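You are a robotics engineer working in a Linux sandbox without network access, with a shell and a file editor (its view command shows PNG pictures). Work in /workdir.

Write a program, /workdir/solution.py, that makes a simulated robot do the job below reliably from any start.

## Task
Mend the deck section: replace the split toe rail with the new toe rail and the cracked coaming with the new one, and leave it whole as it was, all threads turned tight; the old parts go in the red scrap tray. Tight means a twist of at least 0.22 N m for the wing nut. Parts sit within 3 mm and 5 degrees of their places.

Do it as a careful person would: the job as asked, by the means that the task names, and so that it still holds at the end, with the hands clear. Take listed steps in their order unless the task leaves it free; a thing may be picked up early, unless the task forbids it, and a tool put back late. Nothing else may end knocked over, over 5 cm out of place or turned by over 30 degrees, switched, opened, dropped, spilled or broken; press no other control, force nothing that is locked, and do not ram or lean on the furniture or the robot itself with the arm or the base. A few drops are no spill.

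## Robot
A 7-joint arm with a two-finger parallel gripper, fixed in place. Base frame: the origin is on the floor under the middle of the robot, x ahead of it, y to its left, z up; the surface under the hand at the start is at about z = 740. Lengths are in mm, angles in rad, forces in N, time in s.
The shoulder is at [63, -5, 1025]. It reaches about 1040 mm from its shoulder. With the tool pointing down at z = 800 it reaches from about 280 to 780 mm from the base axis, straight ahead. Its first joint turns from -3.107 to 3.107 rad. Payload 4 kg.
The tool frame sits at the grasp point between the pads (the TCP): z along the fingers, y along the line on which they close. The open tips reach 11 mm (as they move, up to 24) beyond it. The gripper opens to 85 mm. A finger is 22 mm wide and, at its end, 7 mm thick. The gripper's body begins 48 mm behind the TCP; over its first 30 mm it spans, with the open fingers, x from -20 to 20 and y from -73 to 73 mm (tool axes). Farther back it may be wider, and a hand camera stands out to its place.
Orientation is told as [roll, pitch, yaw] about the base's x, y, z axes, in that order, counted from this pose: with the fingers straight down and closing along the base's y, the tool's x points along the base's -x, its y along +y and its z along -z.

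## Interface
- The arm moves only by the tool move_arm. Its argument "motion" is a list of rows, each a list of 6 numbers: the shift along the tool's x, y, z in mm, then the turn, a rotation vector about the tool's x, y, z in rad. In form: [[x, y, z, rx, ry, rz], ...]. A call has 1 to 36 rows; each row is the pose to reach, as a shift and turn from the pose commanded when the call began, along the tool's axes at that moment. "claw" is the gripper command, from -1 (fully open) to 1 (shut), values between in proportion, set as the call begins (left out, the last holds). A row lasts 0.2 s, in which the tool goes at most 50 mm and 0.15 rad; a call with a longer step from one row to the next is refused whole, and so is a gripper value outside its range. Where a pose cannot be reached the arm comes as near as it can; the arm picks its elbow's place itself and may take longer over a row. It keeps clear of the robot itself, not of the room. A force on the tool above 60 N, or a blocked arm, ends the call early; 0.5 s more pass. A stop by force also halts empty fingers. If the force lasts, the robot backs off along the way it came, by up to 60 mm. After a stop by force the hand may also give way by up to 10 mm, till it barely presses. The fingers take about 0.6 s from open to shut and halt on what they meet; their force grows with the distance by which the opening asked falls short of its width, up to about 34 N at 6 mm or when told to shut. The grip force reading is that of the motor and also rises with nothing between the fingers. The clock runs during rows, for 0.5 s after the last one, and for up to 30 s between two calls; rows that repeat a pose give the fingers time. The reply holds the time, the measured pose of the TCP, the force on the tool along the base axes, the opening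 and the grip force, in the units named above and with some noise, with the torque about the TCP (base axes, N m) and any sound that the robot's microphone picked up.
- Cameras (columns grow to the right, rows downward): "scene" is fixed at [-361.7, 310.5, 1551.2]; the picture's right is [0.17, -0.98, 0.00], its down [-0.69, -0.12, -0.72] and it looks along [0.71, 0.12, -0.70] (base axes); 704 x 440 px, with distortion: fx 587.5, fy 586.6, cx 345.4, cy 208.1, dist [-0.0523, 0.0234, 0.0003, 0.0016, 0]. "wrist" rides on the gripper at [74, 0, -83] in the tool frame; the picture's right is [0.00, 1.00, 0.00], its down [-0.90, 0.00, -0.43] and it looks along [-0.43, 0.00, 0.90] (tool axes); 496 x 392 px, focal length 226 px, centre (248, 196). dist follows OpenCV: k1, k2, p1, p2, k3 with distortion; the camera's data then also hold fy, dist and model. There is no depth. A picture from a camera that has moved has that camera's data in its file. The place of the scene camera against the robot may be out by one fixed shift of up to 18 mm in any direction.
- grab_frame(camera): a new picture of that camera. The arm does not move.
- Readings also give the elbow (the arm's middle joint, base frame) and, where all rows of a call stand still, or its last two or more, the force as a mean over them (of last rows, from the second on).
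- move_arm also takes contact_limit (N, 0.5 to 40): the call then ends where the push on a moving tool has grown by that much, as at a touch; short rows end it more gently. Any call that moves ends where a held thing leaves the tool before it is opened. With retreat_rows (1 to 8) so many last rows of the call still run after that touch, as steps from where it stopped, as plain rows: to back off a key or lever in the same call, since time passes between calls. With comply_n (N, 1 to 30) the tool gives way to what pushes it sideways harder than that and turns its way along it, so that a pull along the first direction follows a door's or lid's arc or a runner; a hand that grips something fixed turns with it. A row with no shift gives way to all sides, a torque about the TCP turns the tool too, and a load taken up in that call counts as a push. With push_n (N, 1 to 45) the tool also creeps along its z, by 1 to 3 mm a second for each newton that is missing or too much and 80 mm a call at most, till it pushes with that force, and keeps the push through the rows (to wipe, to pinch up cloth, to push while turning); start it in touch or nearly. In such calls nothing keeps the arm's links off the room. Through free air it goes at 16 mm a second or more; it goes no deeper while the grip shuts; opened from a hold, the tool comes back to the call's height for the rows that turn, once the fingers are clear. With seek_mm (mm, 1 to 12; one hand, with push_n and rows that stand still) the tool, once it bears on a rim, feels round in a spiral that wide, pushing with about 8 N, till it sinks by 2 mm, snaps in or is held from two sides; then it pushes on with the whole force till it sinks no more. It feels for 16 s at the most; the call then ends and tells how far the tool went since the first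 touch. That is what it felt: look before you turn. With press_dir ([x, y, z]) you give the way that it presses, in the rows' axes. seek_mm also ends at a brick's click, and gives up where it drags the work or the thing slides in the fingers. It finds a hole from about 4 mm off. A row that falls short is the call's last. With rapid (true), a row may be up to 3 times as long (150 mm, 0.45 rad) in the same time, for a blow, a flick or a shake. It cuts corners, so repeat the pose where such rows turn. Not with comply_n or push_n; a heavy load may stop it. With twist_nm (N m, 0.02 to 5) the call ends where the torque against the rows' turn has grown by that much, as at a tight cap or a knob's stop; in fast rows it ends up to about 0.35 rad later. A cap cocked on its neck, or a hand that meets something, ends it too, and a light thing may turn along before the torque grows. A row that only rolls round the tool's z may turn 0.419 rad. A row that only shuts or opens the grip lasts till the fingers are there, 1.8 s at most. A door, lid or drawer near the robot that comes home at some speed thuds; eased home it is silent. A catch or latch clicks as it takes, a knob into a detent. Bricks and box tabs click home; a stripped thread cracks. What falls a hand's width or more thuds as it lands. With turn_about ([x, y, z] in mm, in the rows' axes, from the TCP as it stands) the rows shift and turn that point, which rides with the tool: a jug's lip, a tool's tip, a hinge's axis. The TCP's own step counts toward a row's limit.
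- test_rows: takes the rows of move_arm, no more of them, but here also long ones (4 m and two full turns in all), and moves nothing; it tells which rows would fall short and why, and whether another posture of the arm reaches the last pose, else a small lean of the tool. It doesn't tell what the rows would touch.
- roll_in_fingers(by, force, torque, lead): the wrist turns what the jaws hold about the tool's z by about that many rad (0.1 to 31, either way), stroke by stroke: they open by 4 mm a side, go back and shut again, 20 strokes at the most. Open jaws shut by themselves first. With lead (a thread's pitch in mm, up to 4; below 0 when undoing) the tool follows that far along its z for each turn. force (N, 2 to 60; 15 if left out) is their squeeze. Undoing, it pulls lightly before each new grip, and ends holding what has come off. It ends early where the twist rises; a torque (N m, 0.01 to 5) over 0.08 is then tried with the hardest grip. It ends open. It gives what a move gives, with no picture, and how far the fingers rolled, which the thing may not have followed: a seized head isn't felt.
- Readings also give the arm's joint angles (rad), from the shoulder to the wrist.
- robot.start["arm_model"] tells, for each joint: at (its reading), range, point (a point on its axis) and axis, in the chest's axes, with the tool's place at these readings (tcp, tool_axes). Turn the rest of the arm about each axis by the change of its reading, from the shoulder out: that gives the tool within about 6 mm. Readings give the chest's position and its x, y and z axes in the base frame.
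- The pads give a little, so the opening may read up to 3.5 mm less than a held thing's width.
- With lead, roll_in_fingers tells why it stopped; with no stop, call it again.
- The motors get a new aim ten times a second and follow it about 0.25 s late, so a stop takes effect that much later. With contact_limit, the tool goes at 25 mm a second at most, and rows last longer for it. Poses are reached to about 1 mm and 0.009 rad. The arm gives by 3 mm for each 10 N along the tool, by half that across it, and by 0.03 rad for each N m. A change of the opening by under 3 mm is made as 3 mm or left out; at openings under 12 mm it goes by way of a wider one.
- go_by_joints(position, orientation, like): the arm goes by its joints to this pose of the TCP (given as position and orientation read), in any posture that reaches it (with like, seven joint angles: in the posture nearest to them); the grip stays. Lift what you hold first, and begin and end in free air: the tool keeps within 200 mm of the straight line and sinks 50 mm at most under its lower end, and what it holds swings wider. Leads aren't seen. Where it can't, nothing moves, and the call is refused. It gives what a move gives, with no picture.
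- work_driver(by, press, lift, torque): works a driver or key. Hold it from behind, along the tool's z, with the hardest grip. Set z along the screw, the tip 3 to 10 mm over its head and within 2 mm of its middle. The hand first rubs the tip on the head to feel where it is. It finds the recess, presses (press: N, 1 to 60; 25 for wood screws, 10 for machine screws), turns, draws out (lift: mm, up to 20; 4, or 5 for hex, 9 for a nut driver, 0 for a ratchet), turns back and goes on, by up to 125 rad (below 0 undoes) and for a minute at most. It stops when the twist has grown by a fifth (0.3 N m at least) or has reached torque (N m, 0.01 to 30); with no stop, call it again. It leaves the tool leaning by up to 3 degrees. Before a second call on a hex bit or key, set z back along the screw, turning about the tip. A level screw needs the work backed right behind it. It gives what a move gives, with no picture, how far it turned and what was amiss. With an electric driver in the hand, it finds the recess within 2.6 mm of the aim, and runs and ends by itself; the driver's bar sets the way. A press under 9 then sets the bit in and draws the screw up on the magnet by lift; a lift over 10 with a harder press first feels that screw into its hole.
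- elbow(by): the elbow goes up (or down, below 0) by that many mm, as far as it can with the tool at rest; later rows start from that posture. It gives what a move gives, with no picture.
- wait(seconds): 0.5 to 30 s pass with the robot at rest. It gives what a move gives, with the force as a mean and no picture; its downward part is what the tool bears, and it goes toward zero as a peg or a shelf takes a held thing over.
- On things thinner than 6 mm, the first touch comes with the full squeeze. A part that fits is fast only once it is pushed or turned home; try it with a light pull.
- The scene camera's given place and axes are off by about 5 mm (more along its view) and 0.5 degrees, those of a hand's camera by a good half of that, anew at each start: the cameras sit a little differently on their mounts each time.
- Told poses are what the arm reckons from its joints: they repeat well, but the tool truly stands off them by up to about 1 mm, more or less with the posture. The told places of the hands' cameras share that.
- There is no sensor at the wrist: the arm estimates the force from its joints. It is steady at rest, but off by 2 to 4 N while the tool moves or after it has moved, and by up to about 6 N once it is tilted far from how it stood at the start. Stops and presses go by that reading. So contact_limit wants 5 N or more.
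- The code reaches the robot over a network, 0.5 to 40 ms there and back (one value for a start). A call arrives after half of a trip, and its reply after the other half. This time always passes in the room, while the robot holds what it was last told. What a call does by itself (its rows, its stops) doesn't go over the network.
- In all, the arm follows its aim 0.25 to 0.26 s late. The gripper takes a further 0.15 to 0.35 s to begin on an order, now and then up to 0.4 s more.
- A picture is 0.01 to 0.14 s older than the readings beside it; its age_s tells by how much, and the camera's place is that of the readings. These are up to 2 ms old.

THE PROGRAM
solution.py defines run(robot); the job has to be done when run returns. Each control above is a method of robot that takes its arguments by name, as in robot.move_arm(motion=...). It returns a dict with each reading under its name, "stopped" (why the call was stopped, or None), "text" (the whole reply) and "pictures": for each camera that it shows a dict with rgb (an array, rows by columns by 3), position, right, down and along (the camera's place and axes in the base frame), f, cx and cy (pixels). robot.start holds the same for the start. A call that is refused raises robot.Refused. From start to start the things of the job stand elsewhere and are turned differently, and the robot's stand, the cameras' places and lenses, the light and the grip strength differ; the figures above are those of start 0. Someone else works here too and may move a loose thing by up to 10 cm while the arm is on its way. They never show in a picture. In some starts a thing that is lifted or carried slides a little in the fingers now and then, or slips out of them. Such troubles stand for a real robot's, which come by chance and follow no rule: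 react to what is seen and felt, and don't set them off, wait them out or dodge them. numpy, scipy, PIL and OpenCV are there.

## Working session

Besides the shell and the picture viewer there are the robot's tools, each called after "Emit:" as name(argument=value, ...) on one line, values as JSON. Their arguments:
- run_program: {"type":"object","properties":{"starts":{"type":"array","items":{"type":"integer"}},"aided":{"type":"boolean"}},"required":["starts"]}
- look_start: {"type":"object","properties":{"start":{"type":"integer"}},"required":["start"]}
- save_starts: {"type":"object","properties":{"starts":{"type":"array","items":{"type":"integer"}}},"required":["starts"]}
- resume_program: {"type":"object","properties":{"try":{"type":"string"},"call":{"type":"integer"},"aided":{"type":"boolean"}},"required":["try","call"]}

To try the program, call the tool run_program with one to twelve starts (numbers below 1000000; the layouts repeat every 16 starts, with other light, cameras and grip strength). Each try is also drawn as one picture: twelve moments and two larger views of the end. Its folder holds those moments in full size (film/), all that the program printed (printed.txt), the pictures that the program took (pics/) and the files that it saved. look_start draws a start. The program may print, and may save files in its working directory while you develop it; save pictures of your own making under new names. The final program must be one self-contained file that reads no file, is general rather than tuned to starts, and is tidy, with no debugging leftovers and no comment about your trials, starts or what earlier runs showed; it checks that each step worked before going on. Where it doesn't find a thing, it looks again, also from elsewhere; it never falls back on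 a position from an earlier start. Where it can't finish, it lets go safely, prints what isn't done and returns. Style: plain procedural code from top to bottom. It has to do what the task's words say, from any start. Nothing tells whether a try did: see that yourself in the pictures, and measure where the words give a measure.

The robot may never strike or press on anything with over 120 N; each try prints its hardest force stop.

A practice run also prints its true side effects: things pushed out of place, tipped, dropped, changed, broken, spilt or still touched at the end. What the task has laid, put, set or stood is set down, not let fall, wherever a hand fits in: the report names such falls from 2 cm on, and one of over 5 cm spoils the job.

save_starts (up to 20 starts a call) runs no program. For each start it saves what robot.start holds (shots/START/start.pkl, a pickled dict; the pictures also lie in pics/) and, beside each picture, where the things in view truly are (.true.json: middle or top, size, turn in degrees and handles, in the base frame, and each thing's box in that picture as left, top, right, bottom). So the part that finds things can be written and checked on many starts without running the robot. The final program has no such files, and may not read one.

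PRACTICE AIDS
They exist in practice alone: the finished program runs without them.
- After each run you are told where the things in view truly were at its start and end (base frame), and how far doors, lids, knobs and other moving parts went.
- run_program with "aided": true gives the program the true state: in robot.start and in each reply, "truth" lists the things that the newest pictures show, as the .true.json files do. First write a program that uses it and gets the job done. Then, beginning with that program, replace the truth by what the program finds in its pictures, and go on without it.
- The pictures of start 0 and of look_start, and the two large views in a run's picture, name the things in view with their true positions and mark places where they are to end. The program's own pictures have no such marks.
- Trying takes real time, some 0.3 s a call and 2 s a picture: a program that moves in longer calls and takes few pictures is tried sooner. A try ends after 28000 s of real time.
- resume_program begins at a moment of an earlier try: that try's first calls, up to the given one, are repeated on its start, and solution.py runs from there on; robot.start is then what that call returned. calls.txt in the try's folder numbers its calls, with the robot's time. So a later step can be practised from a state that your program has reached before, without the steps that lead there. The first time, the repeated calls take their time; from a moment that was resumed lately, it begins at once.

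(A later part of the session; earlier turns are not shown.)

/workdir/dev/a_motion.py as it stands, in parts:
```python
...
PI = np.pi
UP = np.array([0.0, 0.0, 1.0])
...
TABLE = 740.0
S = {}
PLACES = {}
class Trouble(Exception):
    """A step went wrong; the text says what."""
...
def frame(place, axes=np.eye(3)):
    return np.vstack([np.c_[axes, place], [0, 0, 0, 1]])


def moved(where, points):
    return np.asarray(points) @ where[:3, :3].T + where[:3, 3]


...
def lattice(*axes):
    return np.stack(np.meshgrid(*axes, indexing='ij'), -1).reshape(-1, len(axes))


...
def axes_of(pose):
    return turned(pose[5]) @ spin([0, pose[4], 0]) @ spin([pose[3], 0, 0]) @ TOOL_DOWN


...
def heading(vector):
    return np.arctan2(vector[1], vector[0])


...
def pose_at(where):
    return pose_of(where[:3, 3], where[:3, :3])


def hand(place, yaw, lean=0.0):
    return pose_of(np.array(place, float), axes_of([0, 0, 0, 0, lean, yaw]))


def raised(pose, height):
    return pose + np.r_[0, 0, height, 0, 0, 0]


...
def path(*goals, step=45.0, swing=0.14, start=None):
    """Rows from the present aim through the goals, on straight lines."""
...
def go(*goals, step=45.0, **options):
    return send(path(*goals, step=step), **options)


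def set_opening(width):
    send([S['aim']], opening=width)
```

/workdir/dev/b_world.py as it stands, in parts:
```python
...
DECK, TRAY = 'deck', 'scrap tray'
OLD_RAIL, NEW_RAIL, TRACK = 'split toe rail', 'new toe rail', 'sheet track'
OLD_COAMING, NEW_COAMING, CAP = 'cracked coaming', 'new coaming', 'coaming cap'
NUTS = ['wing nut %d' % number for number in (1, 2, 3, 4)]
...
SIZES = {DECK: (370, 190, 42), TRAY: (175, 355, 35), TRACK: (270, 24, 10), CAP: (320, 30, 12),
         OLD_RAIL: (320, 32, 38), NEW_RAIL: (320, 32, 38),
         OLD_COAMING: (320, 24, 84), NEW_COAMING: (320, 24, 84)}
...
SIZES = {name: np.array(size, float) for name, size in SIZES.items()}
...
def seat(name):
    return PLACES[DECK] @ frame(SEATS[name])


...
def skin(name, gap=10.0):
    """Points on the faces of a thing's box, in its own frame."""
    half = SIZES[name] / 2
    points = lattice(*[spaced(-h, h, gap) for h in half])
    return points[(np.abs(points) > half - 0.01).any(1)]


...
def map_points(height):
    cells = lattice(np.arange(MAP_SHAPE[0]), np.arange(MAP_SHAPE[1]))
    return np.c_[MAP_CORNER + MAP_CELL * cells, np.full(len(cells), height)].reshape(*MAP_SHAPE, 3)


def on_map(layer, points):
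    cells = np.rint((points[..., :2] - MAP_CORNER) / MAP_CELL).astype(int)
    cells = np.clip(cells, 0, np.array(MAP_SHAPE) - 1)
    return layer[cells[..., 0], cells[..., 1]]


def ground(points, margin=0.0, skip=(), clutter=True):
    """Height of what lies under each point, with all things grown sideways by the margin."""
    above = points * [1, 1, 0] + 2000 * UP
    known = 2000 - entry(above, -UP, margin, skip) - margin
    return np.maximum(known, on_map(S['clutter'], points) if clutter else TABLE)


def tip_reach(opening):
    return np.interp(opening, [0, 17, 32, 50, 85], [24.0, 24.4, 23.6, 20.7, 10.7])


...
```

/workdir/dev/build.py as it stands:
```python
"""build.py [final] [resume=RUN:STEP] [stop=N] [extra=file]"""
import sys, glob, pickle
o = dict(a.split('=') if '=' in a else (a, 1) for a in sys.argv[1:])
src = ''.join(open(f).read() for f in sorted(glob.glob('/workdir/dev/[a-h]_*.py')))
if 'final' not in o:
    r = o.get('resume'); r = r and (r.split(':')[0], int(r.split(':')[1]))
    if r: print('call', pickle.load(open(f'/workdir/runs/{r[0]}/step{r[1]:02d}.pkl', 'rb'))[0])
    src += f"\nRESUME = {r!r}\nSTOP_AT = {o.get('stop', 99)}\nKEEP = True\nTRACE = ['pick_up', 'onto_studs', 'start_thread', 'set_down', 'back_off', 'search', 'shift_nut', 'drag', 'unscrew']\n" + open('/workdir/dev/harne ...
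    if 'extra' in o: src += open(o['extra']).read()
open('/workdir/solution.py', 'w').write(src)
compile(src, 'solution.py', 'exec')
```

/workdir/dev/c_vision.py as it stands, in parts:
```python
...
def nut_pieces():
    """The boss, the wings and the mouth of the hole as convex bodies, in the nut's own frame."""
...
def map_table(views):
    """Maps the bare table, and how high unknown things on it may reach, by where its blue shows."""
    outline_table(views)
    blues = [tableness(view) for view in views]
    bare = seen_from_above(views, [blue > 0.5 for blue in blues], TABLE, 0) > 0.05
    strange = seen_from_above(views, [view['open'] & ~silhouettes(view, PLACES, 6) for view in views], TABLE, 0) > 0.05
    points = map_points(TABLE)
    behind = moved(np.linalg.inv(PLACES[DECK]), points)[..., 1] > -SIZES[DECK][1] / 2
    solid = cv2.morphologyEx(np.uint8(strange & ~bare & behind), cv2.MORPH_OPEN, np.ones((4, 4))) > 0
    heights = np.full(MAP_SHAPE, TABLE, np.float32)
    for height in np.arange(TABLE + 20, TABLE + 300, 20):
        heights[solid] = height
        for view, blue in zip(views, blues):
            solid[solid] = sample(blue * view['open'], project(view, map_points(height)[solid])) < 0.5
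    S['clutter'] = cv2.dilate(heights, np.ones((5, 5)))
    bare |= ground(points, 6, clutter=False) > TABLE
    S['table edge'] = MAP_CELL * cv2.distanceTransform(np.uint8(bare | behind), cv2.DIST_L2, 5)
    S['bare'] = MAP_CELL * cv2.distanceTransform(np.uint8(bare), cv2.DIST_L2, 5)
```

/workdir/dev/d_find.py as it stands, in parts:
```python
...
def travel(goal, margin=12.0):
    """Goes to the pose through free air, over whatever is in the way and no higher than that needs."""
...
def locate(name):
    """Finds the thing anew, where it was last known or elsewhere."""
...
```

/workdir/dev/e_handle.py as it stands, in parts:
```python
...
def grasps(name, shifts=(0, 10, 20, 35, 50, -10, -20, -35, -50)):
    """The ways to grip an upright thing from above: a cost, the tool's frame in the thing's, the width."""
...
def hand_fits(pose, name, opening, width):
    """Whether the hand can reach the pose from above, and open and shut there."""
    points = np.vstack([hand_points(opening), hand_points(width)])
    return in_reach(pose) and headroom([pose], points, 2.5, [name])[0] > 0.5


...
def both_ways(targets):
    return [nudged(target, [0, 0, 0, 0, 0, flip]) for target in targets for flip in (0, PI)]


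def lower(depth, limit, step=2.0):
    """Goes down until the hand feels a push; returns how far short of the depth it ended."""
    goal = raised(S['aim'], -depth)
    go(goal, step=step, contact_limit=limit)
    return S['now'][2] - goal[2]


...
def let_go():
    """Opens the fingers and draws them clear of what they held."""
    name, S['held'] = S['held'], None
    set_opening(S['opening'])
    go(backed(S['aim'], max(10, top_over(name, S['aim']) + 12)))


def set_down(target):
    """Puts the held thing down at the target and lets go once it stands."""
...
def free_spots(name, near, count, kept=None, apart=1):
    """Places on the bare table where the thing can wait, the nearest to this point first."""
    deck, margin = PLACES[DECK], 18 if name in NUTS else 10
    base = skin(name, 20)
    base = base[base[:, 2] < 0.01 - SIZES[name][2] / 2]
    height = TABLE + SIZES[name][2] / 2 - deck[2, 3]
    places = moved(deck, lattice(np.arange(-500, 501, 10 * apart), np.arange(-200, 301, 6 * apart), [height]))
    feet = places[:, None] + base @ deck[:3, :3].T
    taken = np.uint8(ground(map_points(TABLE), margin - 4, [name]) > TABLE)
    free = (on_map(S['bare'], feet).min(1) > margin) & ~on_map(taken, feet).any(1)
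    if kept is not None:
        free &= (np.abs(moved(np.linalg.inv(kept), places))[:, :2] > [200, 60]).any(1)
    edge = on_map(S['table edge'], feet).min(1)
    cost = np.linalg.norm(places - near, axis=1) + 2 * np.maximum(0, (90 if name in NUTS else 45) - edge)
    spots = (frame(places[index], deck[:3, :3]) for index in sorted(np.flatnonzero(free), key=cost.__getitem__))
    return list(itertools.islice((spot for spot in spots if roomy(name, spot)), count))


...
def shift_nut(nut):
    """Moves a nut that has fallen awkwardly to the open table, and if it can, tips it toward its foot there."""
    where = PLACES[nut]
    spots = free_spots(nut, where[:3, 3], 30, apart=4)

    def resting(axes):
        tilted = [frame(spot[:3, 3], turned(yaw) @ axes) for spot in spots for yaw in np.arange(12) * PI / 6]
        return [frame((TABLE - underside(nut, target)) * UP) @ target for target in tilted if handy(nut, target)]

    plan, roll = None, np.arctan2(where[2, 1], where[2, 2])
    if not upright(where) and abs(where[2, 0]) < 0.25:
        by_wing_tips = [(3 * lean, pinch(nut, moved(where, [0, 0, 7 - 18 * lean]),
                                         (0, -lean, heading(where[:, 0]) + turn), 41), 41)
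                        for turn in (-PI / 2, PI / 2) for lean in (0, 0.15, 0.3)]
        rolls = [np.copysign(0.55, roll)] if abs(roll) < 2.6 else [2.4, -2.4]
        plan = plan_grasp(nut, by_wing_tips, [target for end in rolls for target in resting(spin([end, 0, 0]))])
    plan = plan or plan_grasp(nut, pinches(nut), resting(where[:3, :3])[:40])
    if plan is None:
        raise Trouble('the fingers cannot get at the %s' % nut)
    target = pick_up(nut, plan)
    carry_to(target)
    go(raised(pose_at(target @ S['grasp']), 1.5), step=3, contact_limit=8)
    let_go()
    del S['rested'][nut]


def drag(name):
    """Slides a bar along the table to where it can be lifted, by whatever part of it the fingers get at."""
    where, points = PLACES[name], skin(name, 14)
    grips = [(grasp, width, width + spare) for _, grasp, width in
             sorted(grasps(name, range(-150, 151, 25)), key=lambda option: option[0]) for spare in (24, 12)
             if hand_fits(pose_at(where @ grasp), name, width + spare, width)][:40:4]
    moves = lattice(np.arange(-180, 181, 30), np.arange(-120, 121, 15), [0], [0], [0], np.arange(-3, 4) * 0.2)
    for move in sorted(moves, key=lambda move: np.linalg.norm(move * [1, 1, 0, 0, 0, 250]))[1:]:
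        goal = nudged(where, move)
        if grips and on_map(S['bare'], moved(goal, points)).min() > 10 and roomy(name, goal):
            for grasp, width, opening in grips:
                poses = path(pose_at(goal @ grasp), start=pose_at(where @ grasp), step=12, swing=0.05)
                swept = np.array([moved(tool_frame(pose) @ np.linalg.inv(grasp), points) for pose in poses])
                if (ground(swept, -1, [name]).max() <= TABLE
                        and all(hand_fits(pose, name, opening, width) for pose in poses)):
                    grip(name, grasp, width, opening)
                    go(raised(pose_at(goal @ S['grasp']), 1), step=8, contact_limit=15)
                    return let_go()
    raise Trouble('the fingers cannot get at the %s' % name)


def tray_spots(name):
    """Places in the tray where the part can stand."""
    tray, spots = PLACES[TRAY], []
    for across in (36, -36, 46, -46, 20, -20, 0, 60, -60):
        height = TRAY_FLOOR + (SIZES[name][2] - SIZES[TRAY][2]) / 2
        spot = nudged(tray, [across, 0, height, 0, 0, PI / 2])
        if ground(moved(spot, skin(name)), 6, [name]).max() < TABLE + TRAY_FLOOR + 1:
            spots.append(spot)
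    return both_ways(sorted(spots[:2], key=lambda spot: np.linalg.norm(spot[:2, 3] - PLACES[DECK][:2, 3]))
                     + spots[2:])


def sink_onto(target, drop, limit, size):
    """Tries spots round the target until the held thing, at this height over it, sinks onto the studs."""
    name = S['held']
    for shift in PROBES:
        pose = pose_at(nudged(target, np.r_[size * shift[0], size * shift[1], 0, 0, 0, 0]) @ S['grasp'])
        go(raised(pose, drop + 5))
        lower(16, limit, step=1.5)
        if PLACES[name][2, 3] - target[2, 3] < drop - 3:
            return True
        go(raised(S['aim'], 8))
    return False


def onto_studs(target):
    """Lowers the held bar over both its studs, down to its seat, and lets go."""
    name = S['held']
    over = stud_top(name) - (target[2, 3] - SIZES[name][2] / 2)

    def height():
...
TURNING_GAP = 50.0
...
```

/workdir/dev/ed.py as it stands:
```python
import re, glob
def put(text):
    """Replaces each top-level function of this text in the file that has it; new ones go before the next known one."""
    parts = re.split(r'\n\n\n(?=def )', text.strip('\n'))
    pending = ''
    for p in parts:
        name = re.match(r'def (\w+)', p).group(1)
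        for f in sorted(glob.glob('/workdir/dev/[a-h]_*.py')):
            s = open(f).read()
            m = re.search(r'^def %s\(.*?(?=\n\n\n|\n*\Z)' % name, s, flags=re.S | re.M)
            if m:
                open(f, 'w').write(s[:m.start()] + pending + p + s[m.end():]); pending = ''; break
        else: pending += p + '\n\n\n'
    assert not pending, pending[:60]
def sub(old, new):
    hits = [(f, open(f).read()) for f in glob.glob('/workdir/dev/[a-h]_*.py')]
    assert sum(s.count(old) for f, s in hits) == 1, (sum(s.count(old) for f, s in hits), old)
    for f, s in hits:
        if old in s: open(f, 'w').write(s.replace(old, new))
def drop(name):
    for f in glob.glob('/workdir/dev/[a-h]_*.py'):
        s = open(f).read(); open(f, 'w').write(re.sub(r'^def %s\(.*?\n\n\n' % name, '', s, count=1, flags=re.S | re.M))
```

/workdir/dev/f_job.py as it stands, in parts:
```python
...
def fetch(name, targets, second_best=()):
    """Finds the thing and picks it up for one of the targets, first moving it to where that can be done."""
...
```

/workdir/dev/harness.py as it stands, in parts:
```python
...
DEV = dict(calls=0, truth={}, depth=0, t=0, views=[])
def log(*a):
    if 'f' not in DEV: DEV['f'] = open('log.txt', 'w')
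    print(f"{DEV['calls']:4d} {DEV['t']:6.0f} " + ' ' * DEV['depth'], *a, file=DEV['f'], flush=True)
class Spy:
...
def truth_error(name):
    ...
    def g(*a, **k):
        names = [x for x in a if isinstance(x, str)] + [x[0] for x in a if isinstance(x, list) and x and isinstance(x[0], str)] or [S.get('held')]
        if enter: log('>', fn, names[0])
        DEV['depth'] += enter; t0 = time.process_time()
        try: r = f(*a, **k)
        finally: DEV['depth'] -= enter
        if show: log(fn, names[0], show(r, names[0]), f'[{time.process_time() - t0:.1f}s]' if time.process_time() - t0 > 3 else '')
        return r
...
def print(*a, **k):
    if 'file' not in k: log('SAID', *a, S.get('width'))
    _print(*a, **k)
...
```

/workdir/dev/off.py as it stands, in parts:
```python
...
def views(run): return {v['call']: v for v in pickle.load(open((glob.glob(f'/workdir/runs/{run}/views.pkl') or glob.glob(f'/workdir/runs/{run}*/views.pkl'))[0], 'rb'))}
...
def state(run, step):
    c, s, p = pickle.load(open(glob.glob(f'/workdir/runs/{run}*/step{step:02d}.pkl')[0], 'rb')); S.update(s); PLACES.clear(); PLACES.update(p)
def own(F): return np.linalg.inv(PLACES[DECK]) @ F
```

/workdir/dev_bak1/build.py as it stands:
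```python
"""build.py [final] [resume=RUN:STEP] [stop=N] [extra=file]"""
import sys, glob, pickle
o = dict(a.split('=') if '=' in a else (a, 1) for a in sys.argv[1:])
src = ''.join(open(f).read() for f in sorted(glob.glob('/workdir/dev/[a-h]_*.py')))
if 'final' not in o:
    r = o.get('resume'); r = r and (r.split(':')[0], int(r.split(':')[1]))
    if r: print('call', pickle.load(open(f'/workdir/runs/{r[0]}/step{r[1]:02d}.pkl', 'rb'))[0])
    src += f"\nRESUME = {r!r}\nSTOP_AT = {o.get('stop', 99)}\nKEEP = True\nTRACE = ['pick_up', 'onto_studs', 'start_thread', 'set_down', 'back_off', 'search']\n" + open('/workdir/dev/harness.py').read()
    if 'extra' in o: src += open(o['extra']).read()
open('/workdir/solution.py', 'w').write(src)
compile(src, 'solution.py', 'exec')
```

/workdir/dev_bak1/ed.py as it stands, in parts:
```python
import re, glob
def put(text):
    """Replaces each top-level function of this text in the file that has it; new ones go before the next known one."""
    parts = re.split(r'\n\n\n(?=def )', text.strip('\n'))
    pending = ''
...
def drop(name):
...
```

```bash
cd /workdir; cat > /tmp/t.py <<'EOF'
exec(open('/workdir/dev/off.py').read())
state('026_start15', 4); name=NEW_RAIL
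for n,F in PLACES.items(): print(n, own(F)[:3,3].round(), np.degrees(heading(own(F)[:,0])).round())
where=PLACES[name]
print([(round(g[0,3]), round(pose_at(where@g)[4],2), sp) for c,g,w in grasps(name, range(-150,151,25)) for sp in (24,12) if hand_fits(pose_at(where@g),name,w+sp,w)][:30])
P=map_points(TABLE); g=ground(P); im=np.dstack([np.clip((g-TABLE)*2,0,255), (S['bare']>10)*90, (S['clutter']>TABLE)*200]).astype(np.uint8)
im=cv2.resize(im[190:380,50:370][::-1,::-1],None,fx=2,fy=2,interpolation=0)
v=list(views('026_start15').values())[-1]
cv2.imwrite('/tmp/m.png', np.hstack([im, v['pic']['rgb'][:380,:,::-1]]))
EOF
python /tmp/t.py
```

```text
scrap tray [315.  37.  -4.] -180.0
new toe rail [-208.   13.   -2.] 93.0
new coaming [-377.   11.   21.] -108.0
deck [ 0. -0.  0.] 0.0
split toe rail [279.  39.   2.] -90.0
sheet track [   1. -143.  -16.] 0.0
cracked coaming [-0. 55. 63.] 0.0
coaming cap [ -0.  55. 111.] 0.0
wing nut 1 [ 80. 148. -10.] -22.0
wing nut 2 [-260.  -50.  -10.] -23.0
wing nut 3 [100.  55. 128.] 0.0
wing nut 4 [-100.   54.  128.] 0.0
[(-150, np.float64(0.0), 24), (-150, np.float64(0.0), 12), (-150, np.float64(0.15), 24), (-150, np.float64(0.15), 12), (-125, np.float64(0.0), 24), (-125, np.float64(0.0), 12), (100, np.float64(0.15), 24), (100, np.float64(0.15), 12), (100, np.float64(0.3), 24), (100, np.float64(0.3), 12), (125, np.float64(0.45), 24), (125, np.float64(0.45), 12)]
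```

View /tmp/m.png

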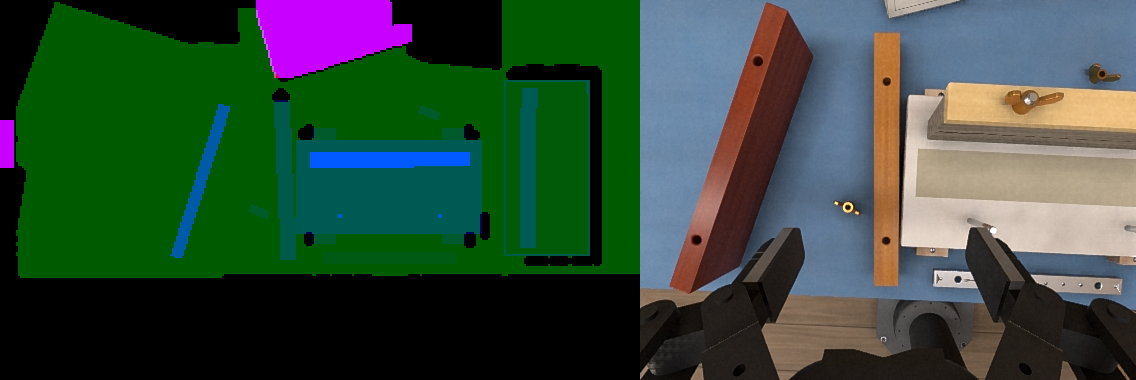

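```bash
cd /workdir; cat > /tmp/e.py <<'EOF'
import sys; sys.path.insert(0,'/workdir/dev')
from ed import *
sub("bare |= ground(points, 6, clutter=False) > TABLE", "bare |= ground(points, 16, clutter=False) > TABLE")
sub('''    spots = (frame(places[index], deck[:3, :3])''','''    for part in {NEW_RAIL, NEW_COAMING} - {name}:
        if PLACES[part][2, 3] < TABLE + SIZES[part][2]:
            cost += 200 * (np.abs(moved(np.linalg.inv(PLACES[part]), feet))[..., :2] < [180, 100]).all(-1).any(1)
    spots = (frame(places[index], deck[:3, :3])''')
EOF
python /tmp/e.py; python dev/build.py
```

```text
(no output)
```

Emit:
run_program(starts=[8,14,15,31,20,22], aided=true)

```text
start 8: the program ran to its end; ended at 1498 s after 830 calls; force stops 0; side effects: none; picture: runs/027_start8/film.png
truly, at the start (base frame, mm): new toe rail middle [325.0, 671.0, 759.0], turned 38.0 degrees; sheet track middle [366.0, 366.0, 825.0], turned -45.0 degrees; new coaming middle [218.0, 755.0, 782.0], turned 23.0 degrees; coaming cap middle [443.0, 443.0, 872.0], turned -45.0 degrees; wing nut middle [295.0, 436.0, 840.0], turned -45.0 degrees; wing nut middle [436.0, 295.0, 840.0], turned -45.0 degrees; wing nut middle [373.0, 514.0, 888.0], turned -45.0 degrees; wing nut middle [514.0, 373.0, 888.0], turned -45.0 degrees; split toe rail middle [366.0, 366.0, 801.0], turned -45.0 degrees; cracked coaming middle [443.0, 443.0, 824.0], turned -45.0 degrees; red scrap tray top [654.0, 209.0, 744.0], turned -45.0 degrees
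truly, at the end (base frame, mm): new toe rail middle [365.0, 366.0, 801.0], turned -45.0 degrees; sheet track middle [366.0, 366.0, 825.0], turned -45.0 degrees; new coaming middle [443.0, 444.0, 824.0], turned -45.0 degrees; coaming cap middle [444.0, 443.0, 872.0], turned -45.0 degrees; wing nut middle [295.0, 436.0, 840.0], turned 81.0 degrees; wing nut middle [436.0, 295.0, 840.0], turned 94.0 degrees; wing nut middle [373.0, 514.0, 888.0], turned 96.0 degrees; wing nut middle [514.0, 373.0, 888.0], turned 99.0 degrees; split toe rail middle [628.0, 235.0, 763.0], turned -135.0 degrees; cracked coaming middle [680.0, 184.0, 786.0], turned -135.0 degrees; red scrap tray top [654.0, 209.0, 744.0], turned -45.0 degrees; red scrap tray middle [654.0, 209.0, 757.0], turned -45.0 degrees
Trouble: the wing nut 1 slipped out of the fingers.
The deck section is mended.

start 14: the program ran to its end; ended at 1507 s after 840 calls; force stops 0; side effects: none; picture: runs/027_start14/film.png
truly, at the start (base frame, mm): new toe rail middle [368.0, 573.0, 759.0], turned 55.0 degrees; sheet track middle [472.0, 260.0, 825.0], turned -45.0 degrees; new coaming middle [248.0, 620.0, 782.0], turned 41.0 degrees; coaming cap middle [549.0, 337.0, 872.0], turned -45.0 degrees; wing nut middle [401.0, 330.0, 840.0], turned -45.0 degrees; wing nut middle [542.0, 189.0, 840.0], turned -45.0 degrees; wing nut middle [479.0, 408.0, 888.0], turned -45.0 degrees; wing nut middle [620.0, 267.0, 888.0], turned -45.0 degrees; split toe rail middle [472.0, 260.0, 801.0], turned -45.0 degrees; cracked coaming middle [549.0, 337.0, 824.0], turned -45.0 degrees; red scrap tray top [760.0, 103.0, 744.0], turned -45.0 degrees
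truly, at the end (base frame, mm): new toe rail middle [472.0, 260.0, 801.0], turned 135.0 degrees; sheet track middle [471.0, 260.0, 825.0], turned -45.0 degrees; new coaming middle [550.0, 338.0, 824.0], turned -45.0 degrees; coaming cap middle [549.0, 338.0, 872.0], turned -45.0 degrees; wing nut middle [401.0, 330.0, 840.0], turned 92.0 degrees; wing nut middle [542.0, 189.0, 840.0], turned -99.0 degrees; wing nut middle [479.0, 408.0, 888.0], turned 91.0 degrees; wing nut middle [620.0, 267.0, 888.0], turned 89.0 degrees; split toe rail middle [735.0, 129.0, 763.0], turned 46.0 degrees; cracked coaming middle [785.0, 77.0, 786.0], turned 45.0 degrees; red scrap tray top [760.0, 103.0, 744.0], turned -45.0 degrees
Trouble: the wing nut 4 slipped out of the fingers.
The deck section is mended.

start 15: the program ran to its end; ended at 1519 s after 832 calls; force stops 0; side effects: none; picture: runs/027_start15/film.png
truly, at the start (base frame, mm): new toe rail middle [636.0, 208.0, 759.0], turned 2.0 degrees; sheet track middle [567.0, 0.0, 825.0], turned -90.0 degrees; new coaming middle [634.0, 377.0, 782.0], turned -18.0 degrees; coaming cap middle [677.0, 0.0, 872.0], turned -90.0 degrees; wing nut middle [567.0, 100.0, 840.0], turned -90.0 degrees; wing nut middle [567.0, -100.0, 840.0], turned -90.0 degrees; wing nut middle [677.0, 100.0, 888.0], turned -90.0 degrees; wing nut middle [677.0, -100.0, 888.0], turned -90.0 degrees; split toe rail middle [567.0, 0.0, 801.0], turned -90.0 degrees; cracked coaming middle [677.0, 0.0, 824.0], turned -90.0 degrees; red scrap tray top [660.0, -315.0, 744.0], turned -90.0 degrees
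truly, at the end (base frame, mm): new toe rail middle [568.0, 0.0, 801.0], turned -90.0 degrees; sheet track middle [567.0, 1.0, 825.0], turned -90.0 degrees; new coaming middle [677.0, 0.0, 824.0], turned -90.0 degrees; coaming cap middle [677.0, -1.0, 872.0], turned -90.0 degrees; wing nut middle [567.0, 100.0, 840.0], turned 38.0 degrees; wing nut middle [567.0, -100.0, 840.0], turned 56.0 degrees; wing nut middle [677.0, 100.0, 888.0], turned 50.0 degrees; split toe rail middle [661.0, -279.0, 763.0], turned 180.0 degrees; cracked coaming middle [660.0, -351.0, 786.0], turned 180.0 degrees
The deck section is mended.

start 31: the program ran to its end; ended at 1533 s after 839 calls; force stops 0; side effects: none; picture: runs/027_start31/film.png
truly, at the start (base frame, mm): new toe rail middle [636.0, 208.0, 759.0], turned 2.0 degrees; sheet track middle [567.0, 0.0, 825.0], turned -90.0 degrees; new coaming middle [633.0, 377.0, 782.0], turned -18.0 degrees; coaming cap middle [677.0, 0.0, 872.0], turned -90.0 degrees; wing nut middle [567.0, 100.0, 840.0], turned -90.0 degrees; wing nut middle [567.0, -100.0, 840.0], turned -90.0 degrees; wing nut middle [677.0, 100.0, 888.0], turned -90.0 degrees; wing nut middle [677.0, -100.0, 888.0], turned -90.0 degrees; split toe rail middle [567.0, 0.0, 801.0], turned -90.0 degrees; cracked coaming middle [677.0, 0.0, 824.0], turned -90.0 degrees; red scrap tray top [660.0, -315.0, 744.0], turned -90.0 degrees
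truly, at the end (base frame, mm): new toe rail middle [567.0, 1.0, 801.0], turned -90.0 degrees; sheet track middle [567.0, 1.0, 825.0], turned -90.0 degrees; new coaming middle [677.0, 1.0, 824.0], turned -90.0 degrees; coaming cap middle [677.0, 0.0, 872.0], turned -90.0 degrees; wing nut middle [567.0, 100.0, 840.0], turned 45.0 degrees; wing nut middle [567.0, -100.0, 840.0], turned -134.0 degrees; wing nut middle [677.0, 100.0, 888.0], turned 43.0 degrees; split toe rail middle [661.0, -279.0, 763.0], turned -180.0 degrees; cracked coaming middle [661.0, -351.0, 786.0], turned -180.0 degrees
The deck section is mended.

start 20: the program ran to its end; ended at 1212 s after 668 calls; force stops 0; side effects: none; picture: runs/027_start20/film.png
truly, at the start (base frame, mm): new toe rail middle [181.0, 524.0, 759.0], turned -52.0 degrees; sheet track middle [401.0, 401.0, 825.0], turned -45.0 degrees; new coaming middle [302.0, 805.0, 782.0], turned 89.0 degrees; coaming cap middle [479.0, 479.0, 872.0], turned -45.0 degrees; wing nut middle [330.0, 472.0, 840.0], turned -45.0 degrees; wing nut middle [472.0, 330.0, 840.0], turned -45.0 degrees; wing nut middle [408.0, 549.0, 888.0], turned -45.0 degrees; wing nut middle [549.0, 408.0, 888.0], turned -45.0 degrees; split toe rail middle [401.0, 401.0, 801.0], turned -45.0 degrees; cracked coaming middle [479.0, 479.0, 824.0], turned -45.0 degrees; red scrap tray top [689.0, 244.0, 744.0], turned -45.0 degrees; red scrap tray middle [689.0, 244.0, 757.0], turned -45.0 degrees
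truly, at the end (base frame, mm): new toe rail middle [402.0, 401.0, 801.0], turned -45.0 degrees; sheet track middle [402.0, 401.0, 825.0], turned -45.0 degrees; new coaming middle [479.0, 479.0, 824.0], turned 135.0 degrees; coaming cap middle [346.0, 349.0, 746.0], turned -45.0 degrees; wing nut middle [330.0, 472.0, 840.0], turned -88.0 degrees; wing nut middle [472.0, 330.0, 840.0], turned 87.0 degrees; wing nut middle [246.0, 599.0, 751.0], turned 125.0 degrees; wing nut middle [763.0, 128.0, 751.0], turned 113.0 degrees; split toe rail middle [664.0, 270.0, 763.0], turned -135.0 degrees; cracked coaming middle [716.0, 219.0, 786.0], turned -135.0 degrees; red scrap tray top [689.0, 244.0, 744.0], turned -45.0 degrees; red scrap tray middle [689.0, 244.0, 757.0], turned -45.0 degrees
Trouble: the coaming cap slipped out of the fingers.
Trouble: the fingers cannot get at the coaming cap.
Trouble: the fingers cannot get at the coaming cap.
Trouble: the fingers cannot get at the coaming cap.
Trouble: the fingers cannot get at the coaming cap.
Trouble: the fingers cannot get at the coaming cap.
Not done: put the coaming cap back.
Not done: screw the wing nut 3 on tight.
Not done: screw the wing nut 4 on tight.
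Not done: see that the split toe rail is still in the tray.
Not done: see that the cracked coaming is still in the tray.

start 22: the program ran to its end; ended at 1558 s after 842 calls; force stops 0; side effects: none; picture: runs/027_start22/film.png
truly, at the start (base frame, mm): new toe rail middle [247.0, 580.0, 759.0], turned 31.0 degrees; sheet track middle [401.0, 330.0, 825.0], turned -45.0 degrees; new coaming middle [274.0, 756.0, 782.0], turned 50.0 degrees; coaming cap middle [479.0, 408.0, 872.0], turned -45.0 degrees; wing nut middle [330.0, 401.0, 840.0], turned -45.0 degrees; wing nut middle [472.0, 260.0, 840.0], turned -45.0 degrees; wing nut middle [408.0, 479.0, 888.0], turned -45.0 degrees; wing nut middle [549.0, 337.0, 888.0], turned -45.0 degrees; split toe rail middle [401.0, 330.0, 801.0], turned -45.0 degrees; cracked coaming middle [479.0, 408.0, 824.0], turned -45.0 degrees; red scrap tray top [689.0, 173.0, 744.0], turned -45.0 degrees
truly, at the end (base frame, mm): new toe rail middle [400.0, 331.0, 801.0], turned -45.0 degrees; sheet track middle [402.0, 330.0, 825.0], turned -45.0 degrees; new coaming middle [479.0, 408.0, 824.0], turned 135.0 degrees; coaming cap middle [478.0, 409.0, 872.0], turned -45.0 degrees; wing nut middle [330.0, 401.0, 840.0], turned 89.0 degrees; wing nut middle [472.0, 260.0, 840.0], turned 88.0 degrees; wing nut middle [408.0, 479.0, 888.0], turned 93.0 degrees; wing nut middle [549.0, 337.0, 888.0], turned 95.0 degrees; split toe rail middle [665.0, 199.0, 763.0], turned -135.0 degrees; cracked coaming middle [716.0, 148.0, 786.0], turned -135.0 degrees; red scrap tray top [689.0, 173.0, 744.0], turned -45.0 degrees
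Trouble: the sheet track is not where it seemed to be.
The deck section is mended.
```

```bash
cd /workdir; cat > /tmp/e.py <<'EOF'
import sys; sys.path.insert(0,'/workdir/dev')
from ed import *
sub('''                    return let_go()
    raise Trouble('the fingers cannot get at the %s' % name)
''','''                    return let_go()
    rake(name)


def rake(name):
    """Presses the shut fingertips on a low thing that they cannot get round, and wipes it into the open."""
    where = PLACES[name]
    points = moved(where, np.vstack(nut_pieces())[::3] if name in NUTS else skin(name, 14))
    floor, top = ground(where[None, :3, 3], 0, [name], False)[0], np.r_[where[:2, 3], points[:, 2].max()]
    presses = [hand(top + (11 * abs(np.sin(lean)) - 3) * UP - tip_reach(0) * axes_of([0, 0, 0, 0, lean, yaw])[:, 2],
                    yaw, lean)
               for lean in (0, 0.2, -0.2, 0.4) for yaw in heading(PLACES[DECK][:, 0]) + np.arange(8) * PI / 4]
    presses = [pose for pose in presses if hand_fits(pose, name, 0, 0) and top[2] < floor + 45]
    for shift in sorted(lattice(*[np.arange(-120, 121, 10)] * 2, [0]), key=np.linalg.norm)[9:]:
        if (presses and ground(points + shift, 16 if name in NUTS else 28, [name]).max() <= floor + 1
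                and ground(points + shift, 0, [name]).min() > floor - 1 and on_map(S['bare'], points + shift).min() > 8
                and ground(points + np.linspace(0.3, 1, 8)[:, None, None] * shift, -2, [name]).max() <= floor + 1):
            for pose in presses:
                if all(hand_fits(pose + np.r_[share * shift, 0, 0, 0], name, 0, 0) for share in (0.3, 0.6, 1)):
                    return wipe(name, pose, shift)
    raise Trouble('the fingers cannot get at the %s' % name)


def wipe(name, pose, shift):
    set_opening(0)
    travel(raised(pose, 15), 8)
    lower(25, 6)
    go(S['aim'] + np.r_[shift, 0, 0, 0], step=5, push_n=10, press_dir=list(-axes_of(pose)[2]))
    S['aim'] = S['now'].copy()
    go(raised(S['aim'], 30))
    set_opening(TURNING_GAP)
    PLACES[name] = frame(shift) @ PLACES[name]
    S['rested'].pop(name, None)
''')
sub('''    if plan is None:
        raise Trouble('the fingers cannot get at the %s' % nut)
''','''    if plan is None:
        return rake(nut)
''')
b = open('/workdir/dev/build.py').read().replace("'drag', ", "'drag', 'wipe', ")
open('/workdir/dev/build.py','w').write(b)
EOF
python /tmp/e.py
cat > /tmp/x2.py <<'EOF'

def steps():
    for k in range(3): yield None, None, '%s'
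    yield trial, TRACK, '%s'
def trial(_):
    D = PLACES[DECK]
    for name, d in ((NUTS[0], (25, 0, 0)), (TRACK, (0, 16, 0)), (NEW_RAIL, (-25, 0, 0))):
        locate(name); w = PLACES[name]; log('NOTE before', name, truth_error(name))
        top = np.r_[w[:2,3], w[2,3] + SIZES[name][2]/2]
        pose = min((hand(top + 21*UP, heading(D[:,0]) + k*PI/2) for k in range(4)), key=lambda p: not hand_fits(p, name, 0, 0))
        wipe(name, pose, D[:3,:3] @ d); log('NOTE', DEV['reply']['force'])
        locate(name); log('NOTE after', name, truth_error(name))
    set_down(fetch(TRACK, both_ways(free_spots(TRACK, seat(TRACK)[:3,3], 3))))
EOF
python dev/build.py extra=/tmp/x2.py resume=027_start22:3
```

```text
call 195
```

Emit:
resume_program(try="027_start22", call=195, aided=true)

```text
start 22: the program ran to its end; ended at 457 s after 60 calls; force stops 0; side effects: none; picture: runs/028_start22/film.png
truly, at the start (base frame, mm): new toe rail middle [247.0, 580.0, 759.0], turned 31.0 degrees; sheet track middle [401.0, 330.0, 825.0], turned -45.0 degrees; new coaming middle [274.0, 756.0, 782.0], turned 50.0 degrees; coaming cap middle [479.0, 408.0, 872.0], turned -45.0 degrees; wing nut middle [330.0, 401.0, 840.0], turned -45.0 degrees; wing nut middle [472.0, 260.0, 840.0], turned -45.0 degrees; wing nut middle [408.0, 479.0, 888.0], turned -45.0 degrees; wing nut middle [549.0, 337.0, 888.0], turned -45.0 degrees; split toe rail middle [401.0, 330.0, 801.0], turned -45.0 degrees; cracked coaming middle [479.0, 408.0, 824.0], turned -45.0 degrees; red scrap tray top [689.0, 173.0, 744.0], turned -45.0 degrees
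truly, at the end (base frame, mm): new toe rail middle [236.0, 595.0, 759.0], turned 22.0 degrees; sheet track middle [337.0, 267.0, 745.0], turned -45.0 degrees; new coaming middle [274.0, 756.0, 782.0], turned 50.0 degrees; coaming cap middle [479.0, 408.0, 872.0], turned -45.0 degrees; wing nut middle [482.0, 538.0, 751.0], turned 112.0 degrees; wing nut middle [572.0, 431.0, 747.0], turned 63.0 degrees; wing nut middle [408.0, 479.0, 888.0], turned -45.0 degrees; wing nut middle [549.0, 337.0, 888.0], turned -45.0 degrees; split toe rail middle [401.0, 330.0, 801.0], turned -45.0 degrees; cracked coaming middle [479.0, 408.0, 824.0], turned -45.0 degrees; red scrap tray top [689.0, 173.0, 744.0], turned -45.0 degrees
The deck section is mended.
```

```bash
cd /workdir; python dev/lg.py 028 0 999 | cut -c1-140 | grep -v "free_spots"
```

```text
## 028_start22  255    457 
 195 0 === STEP 3 trial sheet track
 198 365 fit_nut wing nut 1 q 0.79 at [ 50.2 148.9 -10.5] yaw -22 up 1.00 err [-1.5 1.4 -0.5] 1.1 tilt 0 
 198 365 NOTE before wing nut 1 at [ 49.4 147.8 -10.5] yaw -22 up 1.00 err [-1.9 -0. -0.5] 1.1 tilt 0
 198 365 > wipe wing nut 1
 203 379 lower None short 11.4 w 0.0 touch 
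 206 382 NOTE [1.6, -3.5, 2.7]
 209 387 fit_nut wing nut 1 q 0.54 at [ 53.1 139.6 -14. ] yaw -29 up 0.49 err [-0.5 4. 3.8] 43.4 tilt 98 
 209 387 fit_nut wing nut 1 q 0.83 at [ 49.7 135.1 -14. ] yaw 104 up -0.14 err [ 1. -0.2 1.2] -4.1 tilt 98 
 209 387 NOTE after wing nut 1 at [ 49.7 135.1 -14. ] yaw 104 up -0.14 err [ 1. -0.2 1.2] -4.1 tilt 98
 212 392 fit sheet track q 1.00 at [ -1.4 -144.7 -16. ] yaw 0 up 1.00 err [-0.8 2.2 0. ] 0.5 tilt 0 
 212 392 NOTE before sheet track at [ -1.4 -144.7 -16. ] yaw 0 up 1.00 err [-0.8 2.2 0. ] 0.5 tilt 0
 212 392 > wipe sheet track
 215 399 lower None short 13.8 w 0.0 touch 
 218 403 NOTE [-1.8, -6.2, 1.8]
 221 408 fit sheet track q 0.09 at [ -7.5 -137. -16. ] yaw 0 up 1.00 err [19.4 26. 0. ] 0.3 tilt 0 
 221 408 fit sheet track q 1.00 at [ -27.3 -161.1 -16. ] yaw 0 up 1.00 err [-0.5 2. 0. ] 0.3 tilt 0 
 221 408 NOTE after sheet track at [ -27.3 -161.1 -16. ] yaw 0 up 1.00 err [-0.5 2. 0. ] 0.3 tilt 0
 224 413 fit new toe rail q 1.00 at [-285.8 12.8 -2. ] yaw 77 up 1.00 err [1.6 1.8 0. ] 0.7 tilt 0 
 224 413 NOTE before new toe rail at [-285.8 12.8 -2. ] yaw 77 up 1.00 err [1.6 1.8 0. ] 0.7 tilt 0
 224 413 > wipe new toe rail
 227 421 lower None short 13.4 w 0.0 touch 
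 230 424 NOTE [-0.4, -2.4, 2.4]
 233 427 fit new toe rail q 0.17 at [-310.2 17.5 -2. ] yaw 76 up 1.00 err [1.8 8.1 0. ] 9.6 tilt 0 
 233 427 fit new toe rail q 1.00 at [-304.1 14.5 -2. ] yaw 67 up 1.00 err [0.2 1.5 0. ] 0.6 tilt 0 
 233 427 NOTE after new toe rail at [-304.1 14.5 -2. ] yaw 67 up 1.00 err [0.2 1.5 0. ] 0.6 tilt 0
 237 433 fit sheet track q 1.00 at [ -27.9 -160.6 -16. ] yaw 0 up 1.00 err [-1.1 2.5 0. ] 0.4 tilt 0 
 237 433 plan_grasp sheet track shift [-10. 0. 20.5] lean 0.00 open 48.0 twist 1.5 1.6 endlean 0.00 
 237 433 > pick_up sheet track
 241 440 fit sheet track q 1.00 at [ -27.6 -161.9 -16. ] yaw 0 up 1.00 err [-0.8 1.2 0. ] 0.3 tilt 0 
 247 446 fit sheet track q 0.86 at [ -28.3 -162.3 1.6] yaw 0 up 1.00 err [-1.5 0.7 -0.3] 0.2 tilt 0 
 247 446 > set_down sheet track
 250 448 fit sheet track q 0.86 at [ -1.3 -145.9 9.4] yaw 0 up 1.00 err [-1.4 1.7 -1.6] 0.4 tilt 0 
 252 451 lower sheet track short 6.6 w 24.2 touch at [ -0.7 -145.7 -15.8] yaw 0 up 1.00 err [-1.5 1.3 0.2] 0.4 tilt 0 
 255 457 SAID The deck section is mended. 48.4
```

```bash
cd /workdir; sed -i 's/for name, d in .*/for name, d in ((NUTS[0], (25, 0, 0)), (NUTS[0], (-40, 10, 0)), (NUTS[0], (0, 40, 0)), (TRACK, (20, 0, 0)), (TRACK, (0, 22, 0)), (TRACK, (0, 20, 0))):/; s/top + 21\*UP/top + (21 if w[2,2] > .9 else 17)*UP/' /tmp/x2.py; python dev/build.py extra=/tmp/x2.py resume=027_start22:3
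```

```text
call 195
```

Emit:
resume_program(try="027_start22", call=195, aided=true)

```text
start 22: the program ran to its end; ended at 1083 s after 370 calls; force stops 5, the hardest at 60 N; side effects: none; picture: runs/029_start22/film.png
truly, at the start (base frame, mm): new toe rail middle [247.0, 580.0, 759.0], turned 31.0 degrees; sheet track middle [401.0, 330.0, 825.0], turned -45.0 degrees; new coaming middle [274.0, 756.0, 782.0], turned 50.0 degrees; coaming cap middle [479.0, 408.0, 872.0], turned -45.0 degrees; wing nut middle [330.0, 401.0, 840.0], turned -45.0 degrees; wing nut middle [472.0, 260.0, 840.0], turned -45.0 degrees; wing nut middle [408.0, 479.0, 888.0], turned -45.0 degrees; wing nut middle [549.0, 337.0, 888.0], turned -45.0 degrees; split toe rail middle [401.0, 330.0, 801.0], turned -45.0 degrees; cracked coaming middle [479.0, 408.0, 824.0], turned -45.0 degrees; red scrap tray top [689.0, 173.0, 744.0], turned -45.0 degrees
truly, at the end (base frame, mm): new toe rail middle [247.0, 580.0, 759.0], turned 31.0 degrees; sheet track middle [380.0, 282.0, 745.0], turned -55.0 degrees; new coaming middle [274.0, 756.0, 782.0], turned 50.0 degrees; coaming cap middle [479.0, 408.0, 872.0], turned -45.0 degrees; wing nut middle [482.0, 538.0, 751.0], turned 112.0 degrees; wing nut middle [608.0, 480.0, 747.0], turned 159.0 degrees; wing nut middle [408.0, 479.0, 888.0], turned -45.0 degrees; wing nut middle [549.0, 337.0, 888.0], turned -45.0 degrees; split toe rail middle [401.0, 330.0, 801.0], turned -45.0 degrees; cracked coaming middle [479.0, 408.0, 824.0], turned -45.0 degrees; red scrap tray top [689.0, 173.0, 744.0], turned -45.0 degrees
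Trouble: the fingers cannot get at the sheet track.
Trouble: the arm was stopped on its way: stopped in row 18: the force on the tool passed its limit at 60 N (the readings are from after the stop); the commanded pose is now the measured one.
Trouble: the arm was stopped on its way: stopped in row 18: the force on the tool passed its limit at 60 N (the readings are from after the stop); the commanded pose is now the measured one.
Trouble: the arm was stopped on its way: stopped in row 7: the force on the tool passed its limit at 60 N (the readings are from after the stop); the commanded pose is now the measured one.
Trouble: the arm was stopped on its way: stopped in row 18: the force on the tool passed its limit at 60 N (the readings are from after the stop); the commanded pose is now the measured one.
Trouble: the arm was stopped on its way: stopped in row 18: the force on the tool passed its limit at 60 N (the readings are from after the stop); the commanded pose is now the measured one.
Not done: sheet track.
```

```bash
cd /workdir; python dev/lg.py 029 0 999 | cut -c1-100 | grep  "after\|wipe\|SAID\|plan\|drag\|!"
```

```text
 198 365 > wipe wing nut 1
 209 386 NOTE after wing nut 1 at [ 51.4 147.4 -10.5] yaw -27 up 0.99 err [-2.2 -0. -0.2] 1.2 tilt 0
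 209 386 > wipe wing nut 1
 219 406 NOTE after wing nut 1 at [ 28.7 126.1 -14. ] yaw -33 up -0.17 err [-2.2 1.8 -1.2] 6.5 tilt 
 219 406 > wipe wing nut 1
 229 426 NOTE after wing nut 1 at [ 37.2 145.5 -10.5] yaw 9 up 1.00 err [-1. 1.4 -0.5] 0.4 tilt 0
 232 431 > wipe sheet track
 241 445 NOTE after sheet track at [ 19.2 -144.9 -16. ] yaw -0 up 1.00 err [0. 0.7 0. ] 0.0 tilt 0
 241 445 > wipe sheet track
 250 457 NOTE after sheet track at [ 19.6 -124.2 -16. ] yaw -7 up 1.00 err [0.2 1.5 0. ] 0.6 tilt 0
 250 457 > wipe sheet track
 259 471 NOTE after sheet track at [ 19.9 -107.3 -16. ] yaw -8 up 1.00 err [-0.4 2.2 0. ] 0.2 tilt 0
 259 471 plan_grasp sheet track None 
 259 471 plan_grasp sheet track None 
 259 471 plan_grasp sheet track None 
 259 471 > drag sheet track
 259 471 SAID Trouble: the fingers cannot get at the sheet track. 50.3
 264 479 > wipe wing nut 1
 273 496 NOTE after wing nut 1 at [ 43. 146.7 -10.5] yaw 7 up 1.00 err [-1. 1.1 -0.5] 0.8 tilt 0
 273 496 > wipe wing nut 1
 282 513 NOTE after wing nut 1 at [ 41.9 172.3 -14. ] yaw -24 up -0.14 err [-6.2 -0.2 1.5] -15.0 til
 282 513 > wipe wing nut 1
 286 524 ! move_arm [611.8, 483.4, 764.3] w 0.0 ['out of reach, approached as far as the arm can: ro
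 304 554 NOTE after wing nut 1 at [ 46.4 170.5 -14. ] yaw -8 up -0.14 err [-0.1 -0.2 1.4] 1.1 tilt 9
 307 558 > wipe sheet track
 316 571 NOTE after sheet track at [ 20.2 -108.8 -16. ] yaw -8 up 1.00 err [0.1 0.7 0. ] 0.2 tilt 0
 316 571 > wipe sheet track
 325 586 NOTE after sheet track at [ 20.1 -108.3 -16. ] yaw -8 up 1.00 err [-0.9 1.8 0. ] 0.2 tilt 0
 325 586 > wipe sheet track
 327 593 ! move_arm stopped in row 18: the force on the tool passed its limit at 60 N (the [387.6, 2
 327 593 SAID Trouble: the arm was stopped on its way: stopped in row 18: the force on the tool pass
 332 600 > wipe wing nut 1
 341 617 NOTE after wing nut 1 at [ 49.5 170.1 -14. ] yaw -5 up -0.14 err [ 1. -0.3 1.8] 3.6 tilt 98
 341 617 > wipe wing nut 1
 351 640 NOTE after wing nut 1 at [ 48. 170.3 -14. ] yaw -14 up -0.14 err [-5.3 -0.3 2.1] -14.1 tilt
 351 640 > wipe wing nut 1
 357 655 ! move_arm [616.4, 479.4, 764.2] w 0.0 ['out of reach, approached as far as the arm can: ro
 375 684 NOTE after wing nut 1 at [ 50.1 171.2 -14. ] yaw -2 up -0.14 err [-0.5 -1.3 2. ] -0.3 tilt 
 378 688 > wipe sheet track
 387 701 NOTE after sheet track at [ 20.4 -109.4 -16. ] yaw -8 up 1.00 err [-0.4 0.7 0. ] 0.1 tilt 0
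 387 701 > wipe sheet track
 396 716 NOTE after sheet track at [ 19.6 -104.6 -16. ] yaw -10 up 1.00 err [-0.7 2. 0. ] 0.2 tilt 0
 396 716 > wipe sheet track
 398 723 ! move_arm stopped in row 18: the force on the tool passed its limit at 60 N (the [389.3, 2
 398 723 SAID Trouble: the arm was stopped on its way: stopped in row 18: the force on the tool pass
 404 733 > wipe wing nut 1
 415 757 NOTE after wing nut 1 at [ 52.9 169.9 -14. ] yaw 3 up -0.14 err [ 0.5 -0.4 2.9] 4.3 tilt 98
 415 757 > wipe wing nut 1
 424 781 NOTE after wing nut 1 at [ 43.5 175.9 -14. ] yaw -10 up -0.14 err [-5.4 -1.3 2.2] -15.3 til
 424 781 > wipe wing nut 1
 428 796 ! move_arm [613.4, 483.6, 764.8] w 0.0 ['out of reach, approached as far as the arm can: ro
 445 823 NOTE after wing nut 1 at [ 47.6 174.7 -14. ] yaw 4 up -0.14 err [-0.7 -1.3 2. ] -1.4 tilt 1
 448 828 > wipe sheet track
 457 841 NOTE after sheet track at [ 20.2 -105.9 -16. ] yaw -10 up 1.00 err [-0. 0.8 0. ] 0.2 tilt 0
 457 841 > wipe sheet track
 459 845 ! move_arm stopped in row 7: the force on the tool passed its limit at 60 N (the [383.8, 28
 459 845 SAID Trouble: the arm was stopped on its way: stopped in row 7: the force on the tool passe
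 464 859 > wipe wing nut 1
 474 884 NOTE after wing nut 1 at [ 50.6 173.5 -14. ] yaw 11 up -0.14 err [ 1.2 -0.3 2.2] 5.0 tilt 9
 474 884 > wipe wing nut 1
 483 910 NOTE after wing nut 1 at [ 40.9 175.8 -14. ] yaw -13 up -0.14 err [-5.8 -0.2 1.2] -21.7 til
 483 910 > wipe wing nut 1
 487 924 ! move_arm [610.9, 485.9, 764.0] w 0.0 ['out of reach, approached as far as the arm can: ro
 488 924 ! move_arm [610.8, 485.0, 784.1] w 0.0 ['out of reach, approached as far as the arm can: ro
 506 955 NOTE after wing nut 1 at [ 46.4 177.3 -14. ] yaw 9 up -0.14 err [-1.1 -1.2 1.3] -0.5 tilt 1
 509 959 > wipe sheet track
 519 976 NOTE after sheet track at [ 19.7 -104.4 -16. ] yaw -10 up 1.00 err [-0.7 2.2 0. ] 0.2 tilt 
 519 976 > wipe sheet track
 521 982 ! move_arm stopped in row 18: the force on the tool passed its limit at 60 N (the [382.3, 2
 521 982 SAID Trouble: the arm was stopped on its way: stopped in row 18: the force on the tool pass
 526 990 > wipe wing nut 1
 535 1013 NOTE after wing nut 1 at [ 49.9 176.4 -14. ] yaw 14 up -0.14 err [ 1.6 -0.4 2.8] 5.5 tilt 
 535 1013 > wipe wing nut 1
 547 1041 NOTE after wing nut 1 at [ 41.5 194.7 -14. ] yaw 25 up -0.14 err [ 0.1 -0.2 -1.7] 0.9 tilt
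 547 1041 > wipe wing nut 1
 552 1056 ! move_arm [612.1, 482.9, 779.5] w 0.0 ['out of reach, approached as far as the arm can: r
 553 1057 ! move_arm [608.7, 482.7, 794.5] w 0.0 ['out of reach, approached as far as the arm can: r
 557 1066 NOTE after wing nut 1 at [ 41.5 195.3 -14. ] yaw 24 up -0.14 err [-0.2 -0.1 -0.9] 0.3 tilt
 560 1071 > wipe sheet track
 562 1077 ! move_arm stopped in row 18: the force on the tool passed its limit at 60 N (the [381.3, 
 562 1077 SAID Trouble: the arm was stopped on its way: stopped in row 18: the force on the tool pas
 565 1083 SAID Not done: sheet track. 50.3
```

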